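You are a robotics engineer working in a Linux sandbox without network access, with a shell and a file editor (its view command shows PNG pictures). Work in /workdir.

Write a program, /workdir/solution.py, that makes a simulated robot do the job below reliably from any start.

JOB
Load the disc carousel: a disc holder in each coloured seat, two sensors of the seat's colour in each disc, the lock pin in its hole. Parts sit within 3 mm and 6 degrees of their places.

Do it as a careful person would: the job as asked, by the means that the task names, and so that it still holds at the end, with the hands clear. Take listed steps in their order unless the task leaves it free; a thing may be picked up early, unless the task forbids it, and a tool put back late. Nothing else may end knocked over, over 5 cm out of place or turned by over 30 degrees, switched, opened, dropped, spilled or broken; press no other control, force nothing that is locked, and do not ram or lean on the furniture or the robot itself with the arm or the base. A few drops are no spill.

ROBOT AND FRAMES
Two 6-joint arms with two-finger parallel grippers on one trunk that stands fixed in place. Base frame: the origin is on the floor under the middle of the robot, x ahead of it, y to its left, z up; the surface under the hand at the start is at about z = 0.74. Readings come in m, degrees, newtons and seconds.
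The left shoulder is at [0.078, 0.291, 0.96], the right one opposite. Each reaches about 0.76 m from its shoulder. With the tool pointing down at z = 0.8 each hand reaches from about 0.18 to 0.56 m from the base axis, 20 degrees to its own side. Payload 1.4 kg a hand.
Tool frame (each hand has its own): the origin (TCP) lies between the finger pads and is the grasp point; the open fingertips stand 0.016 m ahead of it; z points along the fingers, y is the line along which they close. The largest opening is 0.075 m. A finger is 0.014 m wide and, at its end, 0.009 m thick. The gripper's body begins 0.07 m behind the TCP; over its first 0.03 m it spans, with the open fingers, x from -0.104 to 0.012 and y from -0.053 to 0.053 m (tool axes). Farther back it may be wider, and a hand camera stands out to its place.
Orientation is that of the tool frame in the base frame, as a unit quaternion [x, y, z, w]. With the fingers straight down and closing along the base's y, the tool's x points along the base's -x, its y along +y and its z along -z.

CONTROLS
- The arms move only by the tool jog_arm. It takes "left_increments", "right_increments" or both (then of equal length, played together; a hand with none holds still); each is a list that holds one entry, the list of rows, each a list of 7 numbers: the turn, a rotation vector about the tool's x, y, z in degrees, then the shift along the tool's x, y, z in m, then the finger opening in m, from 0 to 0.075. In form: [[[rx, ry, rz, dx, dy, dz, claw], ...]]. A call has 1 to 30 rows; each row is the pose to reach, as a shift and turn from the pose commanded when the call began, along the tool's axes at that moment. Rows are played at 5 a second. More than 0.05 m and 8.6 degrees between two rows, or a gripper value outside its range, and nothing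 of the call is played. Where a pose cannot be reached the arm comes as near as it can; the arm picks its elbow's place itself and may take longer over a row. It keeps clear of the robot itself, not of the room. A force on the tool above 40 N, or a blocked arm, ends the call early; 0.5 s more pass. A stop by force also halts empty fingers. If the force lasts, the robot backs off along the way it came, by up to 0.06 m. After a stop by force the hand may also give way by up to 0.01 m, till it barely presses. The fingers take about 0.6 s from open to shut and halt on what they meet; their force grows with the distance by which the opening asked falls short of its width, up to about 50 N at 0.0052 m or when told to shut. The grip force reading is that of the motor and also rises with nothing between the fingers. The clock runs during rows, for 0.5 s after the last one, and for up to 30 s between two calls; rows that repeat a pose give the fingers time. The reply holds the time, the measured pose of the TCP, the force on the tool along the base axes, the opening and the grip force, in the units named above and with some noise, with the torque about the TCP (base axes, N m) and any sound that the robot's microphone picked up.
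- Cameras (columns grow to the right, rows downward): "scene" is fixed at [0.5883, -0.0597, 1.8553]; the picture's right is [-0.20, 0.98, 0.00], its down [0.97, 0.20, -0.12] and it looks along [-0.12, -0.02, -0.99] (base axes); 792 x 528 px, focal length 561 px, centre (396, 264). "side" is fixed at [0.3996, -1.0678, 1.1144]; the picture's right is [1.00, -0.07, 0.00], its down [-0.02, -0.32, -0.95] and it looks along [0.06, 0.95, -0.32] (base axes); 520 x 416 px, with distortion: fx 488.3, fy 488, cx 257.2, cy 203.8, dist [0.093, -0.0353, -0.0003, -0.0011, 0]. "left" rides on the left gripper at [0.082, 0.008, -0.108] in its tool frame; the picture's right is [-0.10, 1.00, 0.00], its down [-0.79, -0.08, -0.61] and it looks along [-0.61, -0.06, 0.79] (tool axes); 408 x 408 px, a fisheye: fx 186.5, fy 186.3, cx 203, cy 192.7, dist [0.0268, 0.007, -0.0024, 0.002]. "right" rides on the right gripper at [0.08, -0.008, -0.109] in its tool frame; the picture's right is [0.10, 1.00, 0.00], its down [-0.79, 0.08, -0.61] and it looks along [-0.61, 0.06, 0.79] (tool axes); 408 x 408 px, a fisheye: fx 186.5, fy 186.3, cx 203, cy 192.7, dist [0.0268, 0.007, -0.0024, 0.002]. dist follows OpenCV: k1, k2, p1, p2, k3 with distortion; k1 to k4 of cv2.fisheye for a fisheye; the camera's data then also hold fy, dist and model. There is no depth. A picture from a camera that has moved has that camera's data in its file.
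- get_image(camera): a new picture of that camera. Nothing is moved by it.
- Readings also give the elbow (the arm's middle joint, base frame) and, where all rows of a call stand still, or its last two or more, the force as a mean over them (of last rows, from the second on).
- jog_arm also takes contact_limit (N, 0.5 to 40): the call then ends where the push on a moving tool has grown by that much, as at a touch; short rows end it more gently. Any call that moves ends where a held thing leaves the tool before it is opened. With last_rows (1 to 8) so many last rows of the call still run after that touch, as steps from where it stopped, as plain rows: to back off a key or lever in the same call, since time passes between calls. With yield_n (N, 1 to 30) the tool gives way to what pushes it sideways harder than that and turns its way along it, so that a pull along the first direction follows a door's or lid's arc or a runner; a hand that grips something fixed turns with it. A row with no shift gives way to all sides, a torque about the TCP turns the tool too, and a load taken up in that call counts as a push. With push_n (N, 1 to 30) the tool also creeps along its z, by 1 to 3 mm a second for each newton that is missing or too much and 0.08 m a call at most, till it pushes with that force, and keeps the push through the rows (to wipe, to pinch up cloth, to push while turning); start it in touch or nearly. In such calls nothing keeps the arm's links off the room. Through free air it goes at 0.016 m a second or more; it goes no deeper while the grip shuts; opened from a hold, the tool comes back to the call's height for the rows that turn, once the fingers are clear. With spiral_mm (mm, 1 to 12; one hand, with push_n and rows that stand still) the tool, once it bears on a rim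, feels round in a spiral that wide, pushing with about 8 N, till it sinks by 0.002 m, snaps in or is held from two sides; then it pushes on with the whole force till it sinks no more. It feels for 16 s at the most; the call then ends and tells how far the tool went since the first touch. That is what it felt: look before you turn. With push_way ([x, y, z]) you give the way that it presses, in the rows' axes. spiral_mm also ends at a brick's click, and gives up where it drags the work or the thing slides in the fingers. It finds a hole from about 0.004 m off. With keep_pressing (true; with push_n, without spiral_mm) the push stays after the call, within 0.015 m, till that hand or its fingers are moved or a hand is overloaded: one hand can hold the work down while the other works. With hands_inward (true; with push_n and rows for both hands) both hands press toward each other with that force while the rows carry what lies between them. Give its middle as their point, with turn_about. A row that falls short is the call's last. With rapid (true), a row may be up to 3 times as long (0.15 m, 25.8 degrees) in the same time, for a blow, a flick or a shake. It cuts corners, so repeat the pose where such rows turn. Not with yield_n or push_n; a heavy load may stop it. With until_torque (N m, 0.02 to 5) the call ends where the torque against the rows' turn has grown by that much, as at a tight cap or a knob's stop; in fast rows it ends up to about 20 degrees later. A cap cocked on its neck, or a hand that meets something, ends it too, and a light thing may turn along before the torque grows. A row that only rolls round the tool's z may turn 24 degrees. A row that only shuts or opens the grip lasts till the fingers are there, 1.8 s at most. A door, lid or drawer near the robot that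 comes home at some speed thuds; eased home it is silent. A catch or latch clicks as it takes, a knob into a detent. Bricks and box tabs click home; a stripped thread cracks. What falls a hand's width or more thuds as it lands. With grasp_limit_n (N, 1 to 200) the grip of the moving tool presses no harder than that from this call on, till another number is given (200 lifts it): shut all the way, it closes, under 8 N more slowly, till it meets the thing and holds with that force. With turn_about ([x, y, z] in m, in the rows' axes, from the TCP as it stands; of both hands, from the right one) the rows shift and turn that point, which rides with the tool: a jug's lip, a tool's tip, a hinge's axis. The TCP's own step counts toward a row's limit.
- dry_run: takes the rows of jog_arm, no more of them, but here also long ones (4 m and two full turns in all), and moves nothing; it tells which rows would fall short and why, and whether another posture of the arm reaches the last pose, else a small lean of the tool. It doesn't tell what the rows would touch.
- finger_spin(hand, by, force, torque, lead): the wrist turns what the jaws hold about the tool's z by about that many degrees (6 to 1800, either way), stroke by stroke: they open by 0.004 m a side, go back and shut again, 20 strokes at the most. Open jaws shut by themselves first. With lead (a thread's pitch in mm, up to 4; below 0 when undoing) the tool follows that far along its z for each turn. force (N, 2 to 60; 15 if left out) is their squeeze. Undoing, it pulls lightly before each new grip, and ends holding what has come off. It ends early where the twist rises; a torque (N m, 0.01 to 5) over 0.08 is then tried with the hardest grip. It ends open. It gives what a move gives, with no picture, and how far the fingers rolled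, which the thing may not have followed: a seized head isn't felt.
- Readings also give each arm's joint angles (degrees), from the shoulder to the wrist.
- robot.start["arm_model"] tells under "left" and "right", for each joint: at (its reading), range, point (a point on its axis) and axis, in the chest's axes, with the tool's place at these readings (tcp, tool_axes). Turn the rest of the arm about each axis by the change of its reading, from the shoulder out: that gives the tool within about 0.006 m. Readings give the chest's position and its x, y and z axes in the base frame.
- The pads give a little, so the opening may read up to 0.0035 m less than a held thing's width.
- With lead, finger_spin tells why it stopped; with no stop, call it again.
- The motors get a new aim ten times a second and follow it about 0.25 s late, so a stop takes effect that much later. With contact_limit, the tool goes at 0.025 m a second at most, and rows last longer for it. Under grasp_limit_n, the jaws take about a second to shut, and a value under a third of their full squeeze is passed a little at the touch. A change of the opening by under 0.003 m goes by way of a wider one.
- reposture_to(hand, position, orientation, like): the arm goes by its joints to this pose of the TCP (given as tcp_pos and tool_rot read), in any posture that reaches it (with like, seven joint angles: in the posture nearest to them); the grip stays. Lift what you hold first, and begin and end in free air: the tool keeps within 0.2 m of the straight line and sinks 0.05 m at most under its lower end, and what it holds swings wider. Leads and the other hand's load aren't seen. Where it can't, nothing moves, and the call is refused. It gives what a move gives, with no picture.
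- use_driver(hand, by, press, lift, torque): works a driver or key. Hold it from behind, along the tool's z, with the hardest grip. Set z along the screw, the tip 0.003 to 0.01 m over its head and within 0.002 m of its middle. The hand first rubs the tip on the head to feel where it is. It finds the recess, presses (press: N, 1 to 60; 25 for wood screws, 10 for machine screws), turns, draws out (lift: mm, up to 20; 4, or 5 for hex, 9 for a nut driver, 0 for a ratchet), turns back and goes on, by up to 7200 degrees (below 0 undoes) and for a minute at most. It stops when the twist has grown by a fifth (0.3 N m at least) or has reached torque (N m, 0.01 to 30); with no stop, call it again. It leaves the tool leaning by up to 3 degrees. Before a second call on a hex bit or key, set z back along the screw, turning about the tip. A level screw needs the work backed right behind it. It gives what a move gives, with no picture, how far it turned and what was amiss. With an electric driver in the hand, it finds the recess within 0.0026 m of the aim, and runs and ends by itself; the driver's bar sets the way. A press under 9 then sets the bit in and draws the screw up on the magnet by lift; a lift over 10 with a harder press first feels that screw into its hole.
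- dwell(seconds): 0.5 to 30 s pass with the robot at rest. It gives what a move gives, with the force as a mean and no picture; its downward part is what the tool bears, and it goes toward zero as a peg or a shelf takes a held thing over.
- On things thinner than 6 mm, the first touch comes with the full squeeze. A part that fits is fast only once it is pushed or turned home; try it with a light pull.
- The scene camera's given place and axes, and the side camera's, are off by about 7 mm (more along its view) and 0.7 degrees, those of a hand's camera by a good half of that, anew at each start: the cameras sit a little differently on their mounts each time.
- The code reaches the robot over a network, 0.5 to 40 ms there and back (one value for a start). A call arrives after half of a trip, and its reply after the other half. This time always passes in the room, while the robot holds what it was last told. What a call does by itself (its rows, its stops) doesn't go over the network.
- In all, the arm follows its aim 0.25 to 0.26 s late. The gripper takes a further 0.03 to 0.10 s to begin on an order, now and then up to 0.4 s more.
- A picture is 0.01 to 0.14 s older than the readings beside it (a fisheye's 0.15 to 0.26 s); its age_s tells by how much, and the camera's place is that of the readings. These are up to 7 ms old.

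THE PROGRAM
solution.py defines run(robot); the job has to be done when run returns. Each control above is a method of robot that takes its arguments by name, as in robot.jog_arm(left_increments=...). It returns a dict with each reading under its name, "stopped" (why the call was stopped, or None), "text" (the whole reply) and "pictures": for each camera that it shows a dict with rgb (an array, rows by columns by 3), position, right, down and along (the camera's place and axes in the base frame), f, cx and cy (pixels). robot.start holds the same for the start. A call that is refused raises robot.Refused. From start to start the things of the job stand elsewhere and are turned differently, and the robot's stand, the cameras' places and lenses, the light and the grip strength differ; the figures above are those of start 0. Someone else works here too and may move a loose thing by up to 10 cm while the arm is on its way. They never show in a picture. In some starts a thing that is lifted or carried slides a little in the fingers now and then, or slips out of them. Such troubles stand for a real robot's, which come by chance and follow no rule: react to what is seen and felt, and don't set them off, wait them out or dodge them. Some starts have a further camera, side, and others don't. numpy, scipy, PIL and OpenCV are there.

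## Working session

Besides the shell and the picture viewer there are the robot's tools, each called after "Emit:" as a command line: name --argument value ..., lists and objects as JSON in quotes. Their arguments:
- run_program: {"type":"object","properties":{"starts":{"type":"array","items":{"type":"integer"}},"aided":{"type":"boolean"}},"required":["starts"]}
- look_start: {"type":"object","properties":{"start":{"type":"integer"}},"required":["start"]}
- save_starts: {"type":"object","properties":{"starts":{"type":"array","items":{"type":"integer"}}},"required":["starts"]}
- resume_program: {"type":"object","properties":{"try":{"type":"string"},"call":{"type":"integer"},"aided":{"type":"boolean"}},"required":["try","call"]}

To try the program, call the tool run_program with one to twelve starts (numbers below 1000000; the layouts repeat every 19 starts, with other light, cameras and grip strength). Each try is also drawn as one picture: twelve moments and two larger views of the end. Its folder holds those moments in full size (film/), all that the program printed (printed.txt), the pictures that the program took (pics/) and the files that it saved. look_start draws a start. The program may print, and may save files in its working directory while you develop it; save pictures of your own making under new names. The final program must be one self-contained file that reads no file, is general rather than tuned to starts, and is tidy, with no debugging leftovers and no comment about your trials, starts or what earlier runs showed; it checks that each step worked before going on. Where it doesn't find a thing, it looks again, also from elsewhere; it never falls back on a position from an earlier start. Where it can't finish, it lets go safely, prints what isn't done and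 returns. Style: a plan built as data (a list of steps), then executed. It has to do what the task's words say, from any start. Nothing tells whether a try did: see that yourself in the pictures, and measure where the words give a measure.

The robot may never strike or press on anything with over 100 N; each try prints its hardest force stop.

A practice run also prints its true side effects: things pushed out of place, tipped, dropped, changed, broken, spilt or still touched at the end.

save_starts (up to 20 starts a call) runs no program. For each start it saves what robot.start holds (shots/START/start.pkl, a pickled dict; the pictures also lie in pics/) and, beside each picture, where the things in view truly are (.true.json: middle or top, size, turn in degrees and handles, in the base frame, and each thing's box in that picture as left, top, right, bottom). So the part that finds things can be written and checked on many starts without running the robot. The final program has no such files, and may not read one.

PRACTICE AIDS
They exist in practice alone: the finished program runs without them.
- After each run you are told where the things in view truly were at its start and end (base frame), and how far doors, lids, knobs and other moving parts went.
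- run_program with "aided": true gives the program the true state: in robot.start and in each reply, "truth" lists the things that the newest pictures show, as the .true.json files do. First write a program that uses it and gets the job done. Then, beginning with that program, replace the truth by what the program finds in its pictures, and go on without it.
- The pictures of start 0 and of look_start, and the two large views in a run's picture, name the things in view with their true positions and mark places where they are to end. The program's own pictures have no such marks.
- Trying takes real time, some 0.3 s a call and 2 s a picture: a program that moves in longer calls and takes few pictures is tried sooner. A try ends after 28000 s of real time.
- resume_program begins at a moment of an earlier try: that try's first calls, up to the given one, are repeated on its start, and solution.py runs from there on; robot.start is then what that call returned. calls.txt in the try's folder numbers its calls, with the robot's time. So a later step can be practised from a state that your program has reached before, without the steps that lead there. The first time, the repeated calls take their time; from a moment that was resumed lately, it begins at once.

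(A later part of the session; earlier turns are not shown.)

View /workdir/tmp/a.png

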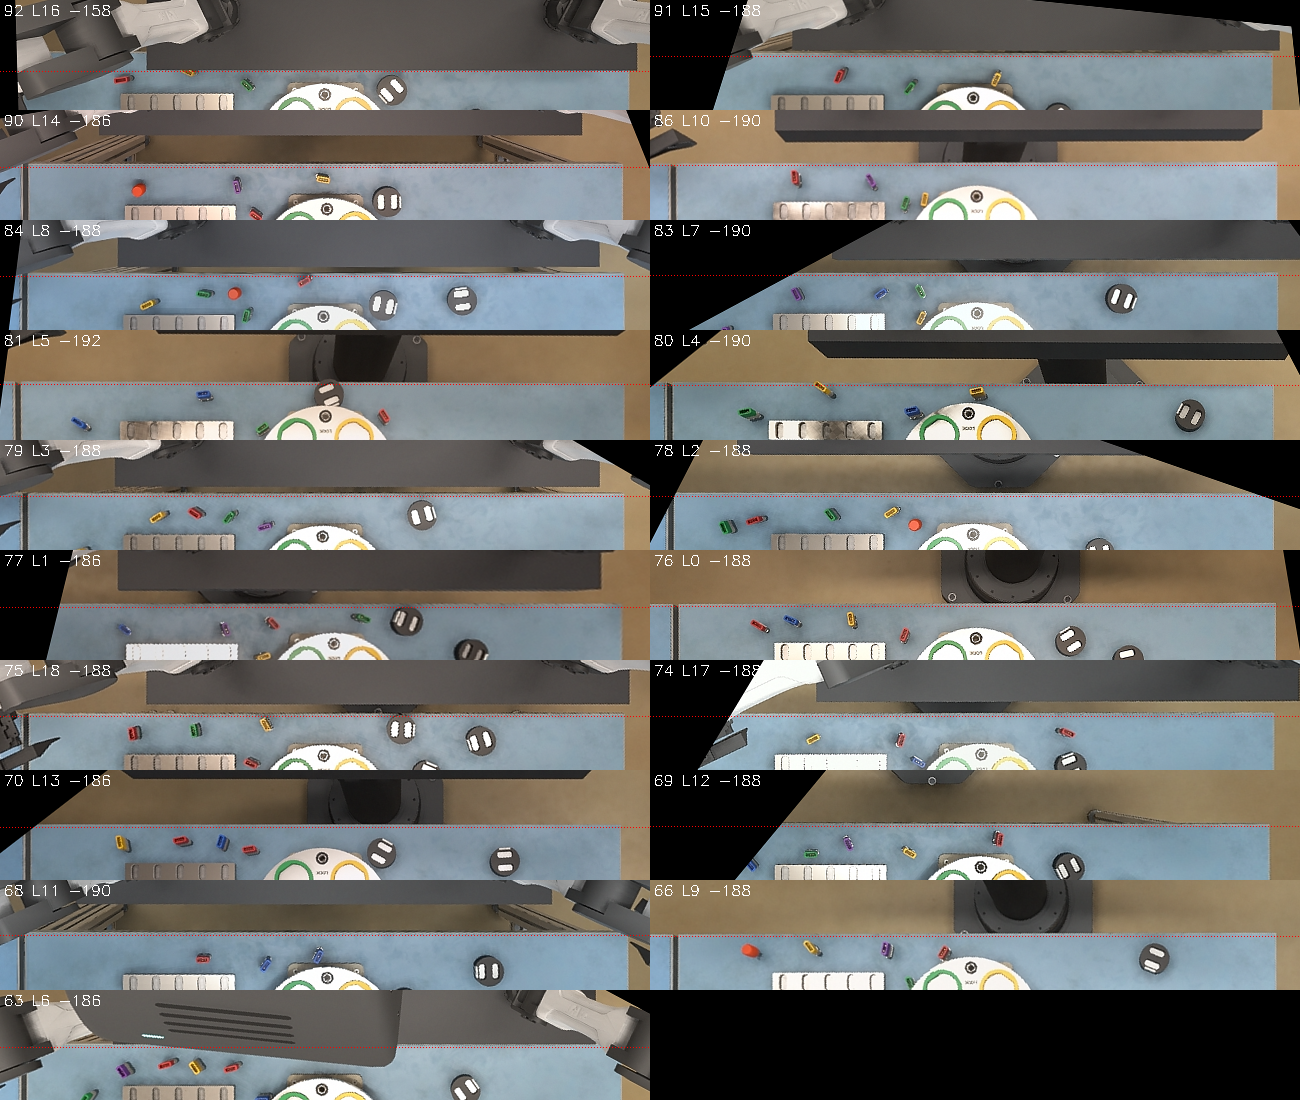

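```bash
cd /workdir; cat src/p1_shapes.py; grep -n "floor" src/p[345]*.py dev/wrap.py dev/res.py dev/t2.py
```

```text
"""Load the disc carousel: five disc holders, two sensors in each, then the lock pin.

All work is done in the carousel's frame: origin on the table under its axle, x towards
the purple seat, z up. Lengths are in metres. The motors' readings are some degrees off,
so each arm is calibrated on the coloured seats, and every grasp and every insertion is
aimed with the hand's camera.
"""
from collections import Counter, namedtuple
from dataclasses import dataclass
from itertools import product

import cv2
import numpy as np
from scipy import ndimage
from scipy.spatial.transform import Rotation

MM = 0.001
DEG = np.pi / 180
X, Y, Z = np.eye(3)


class Trouble(Exception):
    """A step did not work."""


# ---------------------------------------------------------------- poses

def turn(axis, angle):
    """Rotation matrices about one unit axis."""
    x, y, z = axis
    cross = np.array([[0, -z, y], [z, 0, -x], [-y, x, 0]])
    angle = np.asarray(angle, float)[..., None, None]
    return np.eye(3) + np.sin(angle) * cross + (1 - np.cos(angle)) * (cross @ cross)


def pose(rotation=np.eye(3), position=(0, 0, 0)):
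    position = np.asarray(position, float)
    frames = np.zeros(np.broadcast_shapes(rotation.shape[:-2], position.shape[:-1]) + (4, 4))
    frames[..., :3, :3], frames[..., :3, 3], frames[..., 3, 3] = rotation, position, 1
    return frames


def inverse(frame):
    return np.linalg.inv(frame)


def moved(frame, points):
    """The points of a frame, in its parent frame."""
    return points @ np.swapaxes(frame[..., :3, :3], -1, -2) + frame[..., None, :3, 3]


def lifted(frame, height):
    return pose(position=height * Z) @ frame


def backed(tool, distance):
    """A tool frame drawn back as nearly upward as the fingers can slide along what is between them."""
    return pose(position=distance * unit(Z - tool[2, 1] * tool[:3, 1])) @ tool


def standing(x, y, z=0.0, yaw=0.0):
    return pose(turn(Z, yaw), (x, y, z))


def yaw_of(frame):
    return np.arctan2(frame[1, 0], frame[0, 0])


def levelled(frame, like):
    """A frame with the height and the attitude of another one."""
    return pose(turn(Z, yaw_of(frame @ inverse(like))) @ like[:3, :3], (*frame[:2, 3], like[2, 3]))


def nudge(steps):
    """The frames of (shift, rotation vector) six-vectors."""
    steps = np.asarray(steps, float)
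    rotation = Rotation.from_rotvec(steps[..., 3:].reshape(-1, 3)).as_matrix()
    return pose(rotation.reshape(steps.shape[:-1] + (3, 3)), steps[..., :3])


def steps_of(frames):
    """The inverse of nudge."""
    vectors = Rotation.from_matrix(frames[..., :3, :3].reshape(-1, 3, 3)).as_rotvec()
    return np.concatenate([frames[..., :3, 3], vectors.reshape(frames.shape[:-2] + (3,))], -1)


def pointing(heading, tilt):
    """Tool axes with the fingers down, tilted towards a heading; they close across it."""
    return turn(Z, heading) @ turn(Y, -np.asarray(tilt)) @ np.diag([-1.0, 1.0, -1.0])


def unit(vectors):
    return vectors / (np.linalg.norm(vectors, axis=-1, keepdims=True) + 1e-12)


def shortfall(value, enough, scale):
    return (np.maximum(enough - value, 0) / scale) ** 2


# ---------------------------------------------------------------- shapes

class Section:
    """A convex cross-section: a box with round corners, cut off at x = flat (all in mm)."""

    def __init__(self, half_x, half_y, corner=0.0, flat=np.inf):
        self.half, self.corner, self.flat = np.array([half_x, half_y]) * MM, corner * MM, flat * MM
        angles = (np.arange(144) + 0.5) * 2.5 * DEG
        points = 1.5 * self.half * np.c_[np.cos(angles), np.sin(angles)]
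        for _ in range(2):
            slopes = [self.gap(points + step) - self.gap(points - step) for step in np.eye(2) * 1e-5]
            self.normals = unit(np.stack(slopes, -1))
            for _ in range(30):
                points = points * (1 - self.gap(points) / self.half.max() / 1.5)[:, None]
        self.points = points

    def gap(self, points):
        """The distance of points from the section; below zero inside it."""
        beyond = np.abs(points[..., :2]) - self.half + self.corner
        u, v = beyond[..., 0], beyond[..., 1]
        box = np.hypot(np.maximum(u, 0), np.maximum(v, 0)) + np.minimum(np.maximum(u, v), 0)
        return np.maximum(box - self.corner, points[..., 0] - self.flat)

    def prism(self, low, high):
        return np.vstack([np.c_[self.points[::4], np.full(36, z)] for z in (low, high)])


def circle(radius, flat=np.inf):
    return Section(radius, radius, radius, flat)


TABLE_HEIGHT = 0.74
PLATE, PLATE_BOTTOM, PLATE_TOP = circle(136.5), 34 * MM, 46 * MM
RING, RING_TOP = circle(37.3), 52 * MM
SEAT, SEAT_DEPTH = circle(29.65, flat=26.35), RING_TOP - PLATE_TOP
SEATS = {colour: standing(0, 0, PLATE_TOP, 72 * DEG * index) @ standing(92 * MM, 0)
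         for index, colour in enumerate(("purple", "red", "yellow", "green", "blue"))}
DISC, DISC_HEIGHT = circle(29, flat=25.3), 20 * MM
MARK, MARK_PLACE = Section(1.63, 11.1), standing(24.07 * MM, 0, 20.3 * MM)
SLOT, SLOT_DEPTH = Section(6.25, 14.75, 4.75), 9 * MM
SLOTS = {"inner": standing(-13 * MM, 0, DISC_HEIGHT - SLOT_DEPTH),
         "outer": standing(13 * MM, 0, DISC_HEIGHT - SLOT_DEPTH)}
HUB = circle(33)
LOCK_RING, LOCK_HOLE, LOCK_DEPTH = circle(12.1), circle(8), 24 * MM
LOCK = standing(-116 * MM, 0, PLATE_TOP - LOCK_DEPTH)

# A kind of part: its bulk; its head, which is told by colour; the stem under that; where it is gripped.
Kind = namedtuple("Kind", "name bulk height head head_low head_top stem grip_height fallen")
DISC_KIND = Kind("disc holder", DISC, DISC_HEIGHT, DISC, 1.5 * MM, DISC_HEIGHT, None, 18 * MM, circle(31))
SENSOR_KIND = Kind("sensor", Section(5.5, 14, 3), 36 * MM, Section(5.3, 12.55, 3.5), 21.3 * MM, 36.7 * MM,
                   Section(5.4, 13, 3), 26 * MM, circle(23))
PIN_KIND = Kind("lock pin", circle(11.5), 46 * MM, circle(11.1), 24 * MM, 43.5 * MM, circle(4.5), 39 * MM, circle(25))
KINDS = (DISC_KIND, SENSOR_KIND, PIN_KIND)


def head_of(kind):
    return (kind.head_low + kind.head_top) / 2 * Z


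def resting(kind, attitude):
    """The frame of a part that rests on the table, turned somehow, with its middle over the origin."""
    lowest = (kind.bulk.prism(0, kind.height) @ attitude[2]).min()
    return pose(attitude, (*(-kind.height / 2 * attitude[:2, 2]), -lowest))


# The parts by colour: kind, number, paint, and hue and saturation against the table's colour.
Sort = namedtuple("Sort", "kind count paint hue saturation")
SORTS = {"black": Sort(DISC_KIND, 5, None, None, None),
         "green": Sort(SENSOR_KIND, 2, (55, 150, 75), 125, 0.55),
         "blue": Sort(SENSOR_KIND, 2, (55, 105, 205), -138, 0.55),
         "purple": Sort(SENSOR_KIND, 2, (150, 70, 180), -59, 0.40),
         "red": Sort(SENSOR_KIND, 2, (210, 55, 55), 3, 0.95),
         "yellow": Sort(SENSOR_KIND, 2, (235, 180, 45), 36, 0.80),
         "orange": Sort(PIN_KIND, 1, (230, 80, 35), 11, 1.2)}


def similar(colour, other):
    """Whether two colours may be taken for each other."""
    return "black" in (colour, other) or abs(SORTS[colour].hue - SORTS[other].hue) < 20


# Upright prisms that the hands keep clear of: the carousel's foot, racks and bin, and its plate above the table.
Obstacle = namedtuple("Obstacle", "section frame top")
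FURNITURE = [Obstacle(Section(136, 80), standing(0, 0), 12 * MM),
             Obstacle(Section(20, 111), standing(-3 * MM, -292 * MM), 13 * MM),
             Obstacle(Section(20, 111), standing(-95 * MM, -292 * MM), 13 * MM),
             Obstacle(Section(24, 24), standing(91 * MM, -235 * MM), 31 * MM),
             Obstacle(Section(120, 95), standing(395 * MM, 390 * MM), 130 * MM)]
STATION = [*FURNITURE, Obstacle(PLATE, standing(0, 0), PLATE_TOP),
           *[Obstacle(RING, seat, RING_TOP) for seat in SEATS.values()]]
NEAR_EDGE = -0.19
CARD_WIDTH, CARD_LEAN = 430 * MM, 29 * DEG


def card_gaps(card, points):
    """The distance of points from the instruction card, which leans back from the frame at the middle of its foot."""
    x, y, z = np.moveaxis(moved(inverse(card), points), -1, 0)
    return np.maximum(np.minimum(z, 0.3) * np.sin(CARD_LEAN) - x * np.cos(CARD_LEAN), np.abs(y) - CARD_WIDTH / 2)


def least_gaps(points, obstacles):
    """The least distance of each set of points from some obstacles, up to 2 cm."""
    least, low, high = np.full(len(points), 0.02), points.min(1), points.max(1)
    for section, frame, top in obstacles:
        beyond = np.maximum(low - frame[:3, 3], frame[:3, 3] - high)[:, :2].max(1)
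        near = (beyond < np.linalg.norm(section.half) + 0.02) & (low[:, 2] < top + 0.02)
        if near.any():
            aside, above = section.gap(moved(inverse(frame), points[near])), points[near, :, 2] - top
            gaps = np.where((aside > 0) & (above > 0), np.hypot(aside, above), np.maximum(aside, above))
            least[near] = np.minimum(least[near], gaps.min(1))
    return least


# A finger's outline along the tool's z: z, near edge, far edge, thickness.
FINGER = MM * np.array([[17, 6.1, -6.2, 2.4], [8, 6.5, -14.2, 3.7], [0, 6.4, -20.3, 5.1],
                        [-10, 6.4, -26.5, 7.0], [-20, 7.1, -32.8, 10.3], [-32, 6.9, -40.7, 15.4],
                        [-44, 7.3, -49.9, 20.1], [-50, 12, -90, 23], [-70, 12, -90, 23]])
# The room that a finger needs, as boxes that reach back from their z.
FINGER_ROOM = MM * np.array([[19.5, 7, -7, 9], [14, 7, -15, 9], [7.5, 7, -31, 9.4], [-4.5, 7, -50, 18],
                             [-18, 7, -72, 18], [-27, 7, -90, 24], [-38, 7, -98, 31]])
PAD = 10 * MM * Z
WIDEST = 75 * MM


def finger_points(shape, opening):
    """The corners of both fingers, by finger and section."""
    z, near, far, thickness = shape.T
    finger = np.stack([np.c_[x, opening / 2 + y, z] for x in (near, far) for y in (0 * thickness, thickness)], 1)
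    return np.stack([finger, finger * (1, -1, 1)])


def finger_gaps(tools, shut, opening, obstacles):
    """For each tool frame: about how far fingers that open or shut stay from the obstacles' top edges, up to 2 cm."""
    rims = np.vstack([moved(frame, np.c_[section.points, np.full(len(section.points), top - frame[2, 3])])
                      for section, frame, top in obstacles])
    near = (rims > tools[:, :3, 3].min(0) - 0.12) & (rims < tools[:, :3, 3].max(0) + 0.12)
    x, y, z = np.moveaxis(moved(inverse(tools), rims[near.all(1)]), -1, 0)
    y, stroke = np.abs(y) - opening / 2, (opening - shut) / 2
    close = (y > -0.02 - stroke) & (y < 0.05) & (x < 0.03) & (z < 0.04 + np.minimum(x / 2, 0))
    x, y, z, least = x[close], y[close], z[close], np.full(len(tools), 0.02)
    gaps = [np.max([x - near, far - x, -y - stroke, y - thickness, z - tip], 0)
            for tip, near, far, thickness in FINGER_ROOM]
    np.minimum.at(least, close.nonzero()[0], np.min(gaps, 0))
    return least


def box_points(low, high, counts):
    axes = [np.linspace(*span) for span in zip(low, high, counts)]
    return MM * np.stack(np.meshgrid(*axes), -1).reshape(-1, 3)


BODY = box_points((-104, -53, -70), (12, 53, -100), (7, 7, 2))
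CAMERA_BOX = box_points((-13, -13, -26), (13, 13, 1), (3, 3, 2))


def hand_points(opening, mount):
    return np.vstack([finger_points(FINGER_ROOM, opening).reshape(-1, 3), BODY, moved(mount, CAMERA_BOX)])


# The robot keeps balls on either side of each hand (x, y, z, radius) off its upper arm and its shoulder plate.
HAND_BALLS = MM * np.array([[x, side * y, z, radius] for side in (1, -1) for x, y, z, radius in (
    (9, 49, 16, 19), (-5, 42, -10, 38), (1, 55, -45, 32), (-83, 45, -59, 44),
    (-34, 26, -46, 61), (-33, 0, -137, 77), (81, 4, -126, 38))])
TRUNK_CENTRE, TRUNK_HALF, ARM_RADIUS = np.array([0, 0, 0.8235]), np.array([0.14, 0.42, 0.0235]), 28 * MM
# That plate as the cameras see it, and in tiles: what it surely covers, and the front rim that it may cover.
TRUNK, TRUNK_TOP = Section(163, 437), 0.859
TRUNK_TILES = np.array([[box_points((back, y, 859), (front, y + 25, 859), (2, 2, 1)) for y in range(-450, 450, 25)]
                        for back, front in ((55, 100), (100, 145), (135, 174))])


@dataclass(eq=False)
class Part:
    colour: str
    frame: np.ndarray
    error: float = np.inf
    match: float = 0.0
    view: object = None

    @property
    def kind(self):
        return SORTS[self.colour].kind

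    @property
    def upright(self):
        return bool(self.frame[2, 2] > 0.94)

    @property
    def on_table(self):
        return self.solid[:, 2].min() < 3 * MM

    @property
    def solid(self):
        return moved(self.frame, self.kind.bulk.prism(0, self.kind.height))

    @property
    def top(self):
        return self.solid[:, 2].max()

    @property
    def obstacle(self):
        if self.upright:
            return Obstacle(self.kind.bulk, self.frame, self.top)
        return Obstacle(self.kind.fallen, pose(position=self.solid.mean(0)), self.top)

    @property
    def head(self):
        return moved(self.frame, head_of(self.kind)[None])[0]

    @property
    def merit(self):
        return self.match ** 2 / self.error

    def distance(self, other):
        return np.linalg.norm((self.head - other.head)[:2])

    def may_be(self, other):
        """Whether this sighting may be of a part that is known already."""
        doubt = 2 * self.error * (self.colour == other.colour)
        return self.distance(other) < self.kind.bulk.half.min() + other.kind.bulk.half.min() + doubt


src/p5_job.py:109:        self.planner = self.scene_frame = self.floor = None
src/p5_job.py:192:        self.planner, self.floor = Planner(self.arms, find_card(scene)), find_floor(scene)
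src/p5_job.py:202:        """A mask of the seats and the floor, as far as they might pass for parts of a colour."""
src/p5_job.py:205:        return view.cover(rings + hub + self.floor * similar(colour, "yellow"))
dev/res.py:11:    view,_=locate_carousel(pic);job.scene_frame=view.frame;job.planner=Planner(job.arms,find_card(view));job.floor=find_floor(view)
```

```bash
cd /workdir; cat src/p3_arm.py
```

```text
# ---------------------------------------------------------------- arms

# With its elbow nearly straight an arm doesn't follow its commands.
LEAST_BEND = 22 * DEG


class Chain:
    """One arm's six joints in the base frame, as its motors read them."""

    JOINTS = [0, 1, 3, 4, 5, 6]
    UPRIGHT = np.array([0, 0, 90, 90, 90, 0]) * DEG

    def __init__(self, start, side):
        model = start["arm_model"][side]
        chest = pose(np.array(start["chest axes"]).T, start["chest position"])
        self.limits = np.radians(model["range"])[self.JOINTS]
        self.first = self.zero = np.radians(model["at"])[self.JOINTS]
        self.points = moved(chest, np.array(model["point"])[self.JOINTS])
        self.axes = unit(np.array(model["axis"])[self.JOINTS]) @ chest[:3, :3].T
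        self.tool = chest @ pose(Rotation.from_matrix(np.array(model["tool_axes"]).T).as_matrix(), model["tcp"])
        self.tool, self.points, self.axes = self.links(self.UPRIGHT)
        self.zero = self.UPRIGHT
        self.signs = np.sign(self.axes[range(6), [2, 1, 1, 1, 0, 2]])

    def links(self, joints):
        """The tool's frame, and each joint's point and axis."""
        frame, points, axes = pose(position=0 * joints[..., :3]), [], []
        for k, (point, axis) in enumerate(zip(self.points, self.axes)):
            points.append(frame[..., :3, :3] @ point + frame[..., :3, 3])
            axes.append(frame[..., :3, :3] @ axis)
            rotation = turn(axis, joints[..., k] - self.zero[k])
            frame = frame @ pose(rotation, point - rotation @ point)
        return frame @ self.tool, np.stack(points, -2), np.stack(axes, -2)

    def forward(self, joints):
        return self.links(joints)[0]

    def solve(self, tool):
        """The joints for tool frames."""
        def planar(vector):
            return vector[..., 0] - 1j * vector[..., 2]

        points = self.points
        rotation = tool[..., :3, :3] @ self.tool[:3, :3].T
        wrist_at_zero = np.r_[points[5, :2], points[4, 2]]
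        wrist = tool[..., :3, 3] - rotation @ (self.tool[:3, 3] - wrist_at_zero) - points[0]
        swing = np.arctan2(wrist[..., 1], wrist[..., 0])
        rest = turn(Z, -swing) @ rotation
        pitch = np.arctan2(rest[..., 0, 2], rest[..., 2, 2])
        lean = -np.arcsin(np.clip(rest[..., 1, 2], -1, 1))
        roll = np.arctan2(rest[..., 1, 0], rest[..., 1, 1])
        span = (np.hypot(wrist[..., 0], wrist[..., 1]) - 1j * wrist[..., 2] - planar(points[1] - points[0])
                - planar(wrist_at_zero - points[3]) * np.exp(1j * pitch))
        upper, fore = planar(points[2] - points[1]), planar(points[3] - points[2])
        bend = np.arccos(np.clip((abs(span) ** 2 - abs(upper) ** 2 - abs(fore) ** 2) / (2 * abs(upper * fore)), -1, 1))
        elbow = bend - np.angle(fore / upper)
        shoulder = np.angle(span / (upper + fore * np.exp(1j * elbow)))
        return self.UPRIGHT + self.signs * np.stack([swing, shoulder, elbow, pitch - shoulder - elbow, lean, roll], -1)

    def trunk_gaps(self, joints):
        """How much nearer to itself the robot lets the hand come."""
        tool, points, _ = self.links(joints)
        centres = moved(tool, HAND_BALLS[:, :3])
        beyond = np.abs(centres - TRUNK_CENTRE) - TRUNK_HALF
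        plate = np.linalg.norm(np.maximum(beyond, 0), axis=-1) + np.minimum(beyond.max(-1), 0)
        offsets, upper = centres - points[..., 1:2, :], unit(points[..., 2:3, :] - points[..., 1:2, :])
        arm = np.linalg.norm(offsets - np.maximum((offsets * upper).sum(-1, keepdims=True), 0) * upper, axis=-1)
        return (np.minimum(plate, arm - ARM_RADIUS) - HAND_BALLS[:, 3]).min(-1)

    def weight(self, joints):
        """The torque of the arm's own weight on each joint, roughly."""
        tool, points, axes = self.links(joints)
        centres = [(points[..., k, :] + points[..., k + 1, :]) / 2 for k in (1, 2, 3)]
        centres += [points[..., 5, :], tool[..., :3, :3] @ (-0.044, 0, -0.09) + tool[..., :3, 3]]
        torques = np.zeros(joints.shape)
        for link, (centre, mass) in enumerate(zip(centres, (1.2, 1.0, 0.45, 0.4, 0.6)), 1):
            levers = np.cross(centre[..., None, :] - points, -9.81 * mass * Z)
            torques += (axes * levers).sum(-1) * (np.arange(6) <= link)
        return torques


class Calibration:
    """Where an arm's camera truly is for given readings, learnt from views of the seats."""

    # Six numbers each: base, joint offsets, sag per N m, play by weight, play by motion, camera.
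    MEAN = np.array([[0, 0, 0, 0, 0, 0], [0, 0, 0, 0, 0, 0], [0, 0.05, 0.07, 0.4, 0.65, 0],
                     [0, 0, 0, 0.15, 0.05, 0], [0.14, 0.07, 0.03, 0.03, 0.08, 0.04], [0, 0, 0, 0, 0, 0]]) * DEG
    SPREAD = np.array([[25 * MM, 25 * MM, 8 * MM, 0.3 * DEG, 0.3 * DEG, 2.5 * DEG],
                       np.array([0, 2, 2, 2, 2, 2]) * DEG, np.array([0, 0.05, 0.08, 0.25, 0.4, 0]) * DEG,
                       np.array([0, 0, 0, 0.15, 0.1, 0]) * DEG, np.full(6, 0.05 * DEG),
                       [5 * MM, 5 * MM, 5 * MM, 0.8 * DEG, 0.8 * DEG, 0.8 * DEG]])
    SCATTER = np.array([0.35 * MM] * 3 + [0.07 * DEG] * 3)

    def __init__(self, chain, mount, carousel):
        self.chain, self.mount, self.carousel = chain, mount, carousel
        self.state, self.covariance, self.views = np.zeros(36), np.eye(36), []

    def terms(self, state):
        return np.moveaxis(self.MEAN + self.SPREAD * state.reshape(state.shape[:-1] + (6, 6)), -2, 0)

    @property
    def play(self):
        return np.maximum(self.terms(self.state)[4], 0.01 * DEG)

    def ends(self, terms):
        """The base frame in the carousel's, and the camera's frame in the tool's."""
        shoulder = pose(position=self.chain.points[0])
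        return inverse(self.carousel) @ shoulder @ nudge(terms[0]) @ inverse(shoulder), self.mount @ nudge(terms[5])

    def droop(self, joints, terms):
        weight = self.chain.weight(joints)
        return terms[1] + terms[2] * weight + terms[3] * np.tanh(weight / 0.1)

    def camera(self, joints, slack, state=None):
        terms = self.terms(self.state if state is None else state)
        base, eye = self.ends(terms)
        return base @ self.chain.forward(joints + self.droop(joints, terms) - terms[4] * slack) @ eye

    def joints(self, cameras):
        """The readings for camera frames, and how far they stay from a limit or a straight elbow."""
        terms = self.terms(self.state)
        base, eye = self.ends(terms)
        true = self.chain.solve(inverse(base) @ cameras @ inverse(eye))
        joints = true - self.droop(true - terms[1], terms)
        room = np.minimum(joints - self.chain.limits[:, 0], self.chain.limits[:, 1] - joints).min(-1)
        return joints, np.minimum(room, (np.minimum(true[..., 2], joints[..., 2]) - LEAST_BEND) / 2)

    def misses(self, joints, slack, cameras):
        """How far the model is from camera frames, and the slopes of that."""
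        states = self.state + np.vstack([np.zeros(36), 1e-4 * np.eye(36)])
        misses = steps_of(inverse(cameras) @ self.camera(joints, slack, states[:, None]))
        return misses[0], np.moveaxis(misses[1:] - misses[0], 0, -1) / 1e-4

    def spread(self, joints, slack):
        """The square root of the camera frame's covariance."""
        slopes = self.misses(joints[None], slack[None], self.camera(joints, slack)[None])[1][0]
        return np.linalg.cholesky(slopes @ self.covariance @ slopes.T + np.diag((1.5 * self.SCATTER) ** 2))

    def learn(self, joints, slack, camera, information):
        noise = np.linalg.inv(information + np.eye(6)) + np.diag(self.SCATTER ** 2)
        self.views.append((joints, slack, camera, np.linalg.inv(np.linalg.cholesky(noise))))
        joints, slack, cameras, whiten = map(np.array, zip(*self.views))
        for _ in range(3):
            misses, slopes = self.misses(joints, slack, cameras)
            misses, slopes = (whiten @ misses[..., None])[..., 0], whiten @ slopes
            trust = np.ones(len(misses))
            if len(misses) > 6:
                trust = (1 + (misses ** 2).sum(1) / 25) ** -0.5
            misses, slopes = (misses * trust[:, None]).ravel(), (slopes * trust[:, None, None]).reshape(-1, 36)
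            self.covariance = np.linalg.inv(slopes.T @ slopes + np.eye(36))
            self.state = self.state - self.covariance @ (slopes.T @ misses + self.state)


# The height at which a hand crosses the table, and its greatest distance from the shoulder then.
CRUISE, SWING = 0.18, 0.5


class Arm:
    """One arm with its gripper and camera. Its tool frames are true ones, in the carousel's frame."""

    # A moving joint trails its command by FRICTION, give or take JUMP. On turning back,
    # that changes by STICK for each degree.
    FRICTION = np.array([0.25, 0.8, 0.22, 0.36, 0.5, 0.44]) * DEG
    JUMP = np.array([0.03, 0.17, 0.15, 0.17, 0.22, 0.12]) * DEG
    STICK = np.array([1.2, 8.0, 3.0, 4.0, 5.0, 5.0])
    # A joint at rest starts to move at about this lead, and a small step errs by STEP_ERROR.
    BREAKAWAY = np.array([0.39, 1.1, 0.52, 0.52, 0.6, 0.5]) * DEG
    STEP_ERROR = np.array([0.06, 0.14, 0.16, 0.12, 0.09, 0.09]) * DEG
    SUBSETS = np.indices((2,) * 6).reshape(6, -1).T

    def __init__(self, robot, side):
        self.robot, self.side = robot, side
        self.outward = 1 if side == "left" else -1
        self.chain = Chain(robot.start, side)
        self.joints = self.command = self.chain.first
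        self.slack, self.breakaway = np.zeros(6), np.array([self.BREAKAWAY] * 2)
        self.opening, self.width = WIDEST, robot.start[side + "_width"]
        self.mount = inverse(self.chain.forward(self.joints)) @ camera_pose(robot.start["pictures"][side])
        self.model = Calibration(self.chain, self.mount, standing(0, 0, TABLE_HEIGHT))
        self.trim, self.bound_for, self.parked, self.held = np.eye(4), np.eye(4), False, None

    @property
    def tool(self):
        return self.trim @ self.model.camera(self.joints, self.slack) @ inverse(self.mount)

    @property
    def holding(self):
        return self.held is not None and self.width > 4 * MM

    @property
    def base(self):
        return inverse(self.model.carousel) @ pose(position=self.model.terms(self.model.state)[0][:3])

    @property
    def shoulder(self):
        return moved(self.base, self.chain.points[:1])[0]

    def reach(self, tools):
        """The joints for tool frames, and their margins."""
        return self.model.joints(inverse(self.trim) @ tools @ self.mount)

    def solids(self):
        """The whole arm, generously, as convex solids."""
        tool, points, _ = self.chain.links(self.joints)
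        cube = box_points((-65,) * 3, (65,) * 3, (2, 2, 2))
        links = [np.vstack([points[a] + cube, points[b] + cube]) for a, b in ((0, 2), (2, 3), (3, 5))]
        hand = moved(tool, box_points((-130, -80, -150), (130, 80, 40), (2, 2, 2)))
        return [moved(self.base, solid) for solid in links + [hand]]

    def note(self, joints):
        self.slack = np.clip(self.slack + (joints - self.joints) / self.model.play, -1, 1)
        self.joints = joints

    def read(self, reply):
        """Take the joints from a reply: its angles, refined by its finer reading of the tool."""
        joints = np.radians(reply[self.side + "_joint angles"])[Chain.JOINTS]
        told = pose(Rotation.from_quat(reply[self.side + "_tool_rot"]).as_matrix(), reply[self.side + "_tcp_pos"])
        misses = steps_of(inverse(told) @ self.chain.forward(joints + np.vstack([np.zeros(6), 1e-6 * np.eye(6)])))
        misses = misses / np.array([0.06 * MM] * 3 + [0.05 * DEG] * 3)
        slopes = (misses[1:] - misses[0]) / 1e-6
        self.note(joints - np.linalg.solve(slopes @ slopes.T + np.eye(6) / (0.04 * DEG) ** 2, slopes @ misses[0]))
        self.width = reply[self.side + "_width"]

    def send(self, commands):
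        """Play joint commands, a row each, with more rows between those that lie far apart."""
        rows, commands = [], np.clip(commands, *(self.chain.limits + (DEG / 2, -DEG / 2)).T)
        commands[:, 2] = np.maximum(commands[:, 2], LEAST_BEND - 2 * DEG)
        for start, end in zip([self.command, *commands], commands):
            for count in range(1, 200):
                frames = self.chain.forward(np.linspace(start, end, count + 1))
                steps = steps_of(inverse(frames[:-1]) @ frames[1:])
                if max(np.linalg.norm(steps[:, :3], axis=1).max() / 0.04,
                       np.linalg.norm(steps[:, 3:], axis=1).max() / (8.2 * DEG),
                       np.abs(end - start)[:3].max() / count / (6 * DEG)) < 1:
                    break
            rows.extend(np.linspace(start, end, count + 1)[1:])
        for first in range(0, len(rows), 30):
            batch = np.array(rows[first:first + 30])
            steps = steps_of(inverse(self.chain.forward(self.command)) @ self.chain.forward(batch))
            table = np.c_[steps[:, 3:] / DEG, steps[:, :3], np.full(len(batch), self.opening)]
            reply = self.robot.jog_arm(**{self.side + "_increments": [table.tolist()]})
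            self.command = batch[-1]
            self.read(reply)
            if reply["stopped"] or any(name.startswith(self.side + " hand out of reach") for name in reply):
                astray, self.command = np.abs(self.command - self.joints).max() > 3 * DEG, self.joints
                self.rest()
                if reply["stopped"] or astray:
                    raise Trouble(f"the {self.side} arm was stopped: {reply['stopped'] or 'out of reach'}")
        return reply

    def rest(self):
        """Make the arm's aim the place where it is; rows only ever tell it changes of its aim."""
        tool = self.chain.forward(self.joints)
        try:
            reply = self.robot.reposture_to(hand=self.side, position=tool[:3, 3].tolist(),
                                            orientation=Rotation.from_matrix(tool[:3, :3]).as_quat().tolist(),
                                            like=np.insert(self.joints / DEG, 2, 0).tolist())
        except self.robot.Refused:
            return
        self.command = self.joints
        self.read(reply)
        if reply["stopped"]:
            self.command = self.joints

    def follow(self, path):
        """Move along joint waypoints, leading each joint by its play and its friction."""
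        play, most = self.model.play, self.FRICTION + 2 * self.JUMP
        joints, slack, lag, commands = self.joints, self.slack, np.clip(self.command - self.joints, -most, most), []
        for goal in path:
            travel = goal - (joints - play * slack)
            moving = np.abs(travel) > self.JUMP / 2
            slack = np.where(moving, np.sign(travel), slack)
            step = np.where(moving, goal + play * slack - joints, 0)
            limit = np.maximum(self.FRICTION, np.sign(step) * lag - np.abs(step) / 2)
            lag = np.where(moving, np.clip(lag + self.STICK * step, -limit, limit), lag)
            joints = joints + step
            commands.append(joints + lag)
        return self.send(commands + commands[-1:])

    def line(self, goal, step=7 * MM):
        """Move the tool straight to a frame, by about one step a row."""
        start = self.tool
        change = steps_of(inverse(start) @ goal)
        count = max(1, round(np.linalg.norm(change[:3]) / step))
        path, margins = self.reach(start @ nudge(np.arange(1, count + 1)[:, None] / count * change))
        if margins.min() < -DEG:
            raise Trouble(f"the {self.side} arm can't reach")
        return self.follow(path)

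    def within_reach(self, tool, pull=0.0, margin=2 * DEG):
        """The frame itself or, tilted or drawn towards the shoulder, the nearest that can be reached."""
        outward = unit((tool[:3, 3] - self.shoulder) * (1, 1, 0))
        tilts, pulls = [grid.ravel() for grid in np.meshgrid(np.arange(-24, 31) * DEG, np.linspace(0, pull, 21))]
        frames = pose(turn(np.cross(outward, Z), tilts) @ tool[:3, :3], tool[:3, 3] - pulls[:, None] * outward)
        lack = np.maximum(margin - self.reach(frames)[1], 0)
        return self.off_trunk(frames[np.argmin(np.abs(tilts) + 5 * pulls + 20 * lack)])

    def off_trunk(self, tool):
        """The frame itself or, slid forward between the fingers, the nearest that stays clear of the robot."""
        ahead, across, shifts = self.base[:3, 0], tool[:3, 1], np.arange(40) * MM
        frames = pose(position=shifts[:, None] * unit(ahead - ahead @ across * across)) @ tool
        return frames[np.argmin(shifts + 10 * np.maximum(9 * MM - self.chain.trunk_gaps(self.reach(frames)[0]), 0))]

    def travel(self, goal):
        """Rise, swing over everything and come down to a frame."""
        def upright(frame):
            rise, heights = CRUISE - frame[2, 3], 3 * MM * np.arange(1, 9) ** 2
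            heights = [*heights[heights < rise], max(rise, 0)]
            return [frame] + [self.within_reach(lifted(frame, height), height / 3, min(height * 3, 4 * DEG))
                              for height in heights]

        up, (down, margins) = self.reach(np.array(upright(self.tool)))[0], self.reach(np.array(upright(goal)))
        self.bound_for = goal
        if margins.min() < -DEG:
            raise Trouble(f"the {self.side} arm can't reach")
        count = int(np.abs(down[-1] - up[-1]).max() / (20 * DEG)) + 2
        over = []
        for joints in np.linspace(up[-1], down[-1], count + 1)[1:-1]:
            frame = self.model.camera(joints, np.zeros(6)) @ inverse(self.mount)
            frame = lifted(frame, max(CRUISE - frame[2, 3], 0))
            offset = (frame[:3, 3] - self.shoulder) * (1, 1, 0)
            frame[:3, 3] -= unit(offset) * max(np.linalg.norm(offset) - SWING, 0)
            over.append(self.reach(self.within_reach(frame, 0.05, 4 * DEG))[0])
        self.parked = False
        self.follow([*up[1:], up[-1], *over, down[-1], *down[::-1]])
        self.rest()

    def station(self, position, turned=0.0, tilt=0.0):
        """A frame to look or wait from, turned from the shoulder's bearing; it leans towards a position too near."""
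        offset = (position - self.shoulder)[:2]
        bearing, distance = np.arctan2(offset[1], offset[0]), np.linalg.norm(offset)
        place = self.shoulder[:2] + offset * np.clip(distance, 0.28, 0.58) / distance
        tilt -= np.arctan2(max(0.28 - distance, 0), 0.2)
        return self.within_reach(pose(pointing(bearing + turned, tilt), (*place, position[2])), 0.15, 4 * DEG)

    def park(self):
        if not self.parked:
            aside = self.model.carousel[:3, :3].T @ (0.12, 0.26 * self.outward, 0)
            self.travel(self.station(self.shoulder * (1, 1, 0) + aside + 0.23 * Z))
            self.parked = True

    def miss(self, goal, point=PAD):
        """How far a point of the tool is from where it is at a frame."""
        return (moved(self.tool, point[None]) - moved(goal, point[None]))[0]

    def inch(self, steps, rows=1):
        """Turn joints by small steps: a short lead breaks their friction, then all are left at ease."""
        start, way = self.joints, np.sign(steps)
        end = start + steps + self.model.play * (way - self.slack) * np.abs(way)
        lead = way * self.breakaway[(way > 0).astype(int), range(6)]
        self.send([*(np.linspace(start, end, rows + 1)[1:] + lead), end + lead, end])
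        return (end - self.joints) * way

    def slopes(self, goal, point):
        """How far a point of the tool and its axes are from a goal, and how each joint changes that."""
        probes = self.joints - self.model.play * self.slack + np.vstack([np.zeros(6), 1e-5 * np.eye(6)])
        tools = self.trim @ self.model.camera(probes, 0) @ inverse(self.mount)
        misses = np.c_[moved(tools, point[None])[:, 0] - moved(goal, point[None]),
                       steps_of(tools @ inverse(goal))[:, 3:]]
        return misses[0], (misses[1:] - misses[0]) / 1e-5

    def dip(self, drop, point=PAD):
        """Lower a point of the tool by the shoulder alone: its arc is exact, as the other joints stick."""
        self.inch(np.eye(6)[1] * -drop / self.slopes(self.tool, point)[1][1, 2], rows=2)

    def settle(self, goal, leeway, point=PAD, over=0.0, rounds=8):
        """Bring a point of the tool to its goal, within a leeway aside, in height and in angle.

        With over, it stays that high over the goal, at the place from which a dip leads there.
        Every joint that moves adds its own error, so as few are moved as will do.
        """
        leeway = np.repeat(leeway, (2, 1, 3))
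        for _ in range(rounds):
            miss, slopes = self.slopes(goal, point)
            if over:
                arc = slopes[1] / slopes[1, 2] - np.eye(6)[2]
                miss, slopes = miss - miss[2] * arc - over * np.eye(6)[2], slopes - slopes[:, 2:3] * arc
            miss, slopes = miss / leeway, slopes / leeway
            if max(np.linalg.norm(miss[:2]), abs(miss[2]), np.linalg.norm(miss[3:])) < 1:
                return True
            steps = -miss @ np.linalg.pinv(self.SUBSETS[1:, :, None] * slopes)
            steps /= np.maximum(np.abs(steps).max(1, keepdims=True) / (1.5 * DEG), 1)
            errors = (self.STEP_ERROR ** 2 * self.SUBSETS[1:] + (steps / 6) ** 2) @ (slopes ** 2).sum(1)
            step = (steps * self.SUBSETS[1:])[(((miss + steps @ slopes) ** 2).sum(1) + errors).argmin()]
            shortfalls = self.inch(step)
            learnt = self.breakaway + np.array([step < 0, step > 0]) * shortfalls / 4
            self.breakaway = np.clip(learnt, 0.4 * self.BREAKAWAY, 2 * self.BREAKAWAY)
        return False

    def press(self, drop, shake=0.0):
        """Press straight down; shaking to and fro lets a part slip off a ledge."""
        sways = turn(Z, np.arange(9) * 160 * DEG) @ (shake * X) if shake else np.zeros((0, 3))
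        offsets = np.vstack([-drop / 2 * Z, np.repeat(sways, 2, 0) - drop * Z, -drop * Z])
        self.follow(self.reach(pose(position=offsets) @ self.tool)[0])

    def grip(self, opening):
        self.opening = float(np.clip(opening, 0, WIDEST))
        return self.send([self.command])

    def look(self, fitted):
        """Take a picture, and fit the camera's frame to the seats that show in it."""
        self.send([self.joints] * 2)
        picture = self.robot.get_image(camera=self.side)["pictures"][self.side]
        view = View(picture, self.model.camera(self.joints, self.slack))
        spread = self.model.spread(self.joints, self.slack)
        tool = view.frame @ inverse(self.mount)
        view.hidden = view.border | cv2.dilate(view.cover(hand_solids(tool, self.width)), np.ones((3, 3)))
        back, middle, rim = map(view.cover, moved(self.base, TRUNK_TILES))
        view.hidden |= back | middle
        view.hidden |= dark_within(view, rim)
        hidden = view.hidden | view.cover([part.solid for part in fitted])
        if self.held:
            hidden |= view.cover([moved(tool, self.held.solid)])
        guess, reaches = view.frame, (4, 3, 2, 1.5)
        if len(self.model.views) < 4:
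            view.frame = guess = inverse(find_seats(view, (0, 0), (0.2, 0.2), [0.0])) @ guess
            reaches = (10, 8, 6) + reaches
        sight = (view, hidden, lambda steps: inverse(guess @ nudge(steps)), seat_edges)
        fit = fit_edges([sight], spread, reaches)
        if fit.share < 0.7:
            wider = fit_edges([sight], np.array([4 * MM] * 3 + [0.8 * DEG] * 3), (10, 8, 6, 4, 3, 2, 1.5))
            if wider.matched > 40 and wider.share > max(fit.share + 0.15, 0.7):
                fit = wider
        view.located = fit.matched > 25 and fit.share > 0.55
        if view.located:
            view.frame = guess @ nudge(fit.steps)
            self.model.learn(self.joints, self.slack, view.frame, fit.information)
        else:
            view.frame = self.model.camera(self.joints, self.slack)
        self.trim = view.frame @ inverse(self.model.camera(self.joints, self.slack))
        return view

    def find_fingers(self, views, widths):
        """Fit the camera's place on the hand to the fingers' outline, seen at some widths."""
        _, guess = self.model.ends(self.model.terms(self.model.state))
        sights = [(view, view.border, lambda steps: inverse(guess @ nudge(steps)),
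                   lambda eye, width=width: finger_edges(width)) for view, width in zip(views, widths)]
        fit = fit_edges(sights, np.array([5 * MM] * 3 + [0.3 * DEG] * 3), (14, 14, 10, 10, 7, 5, 3, 2, 1.5))
        if fit.share < 0.65:
            raise Trouble(f"the {self.side} camera doesn't show the fingers")
        self.mount = guess @ nudge(fit.steps)
```

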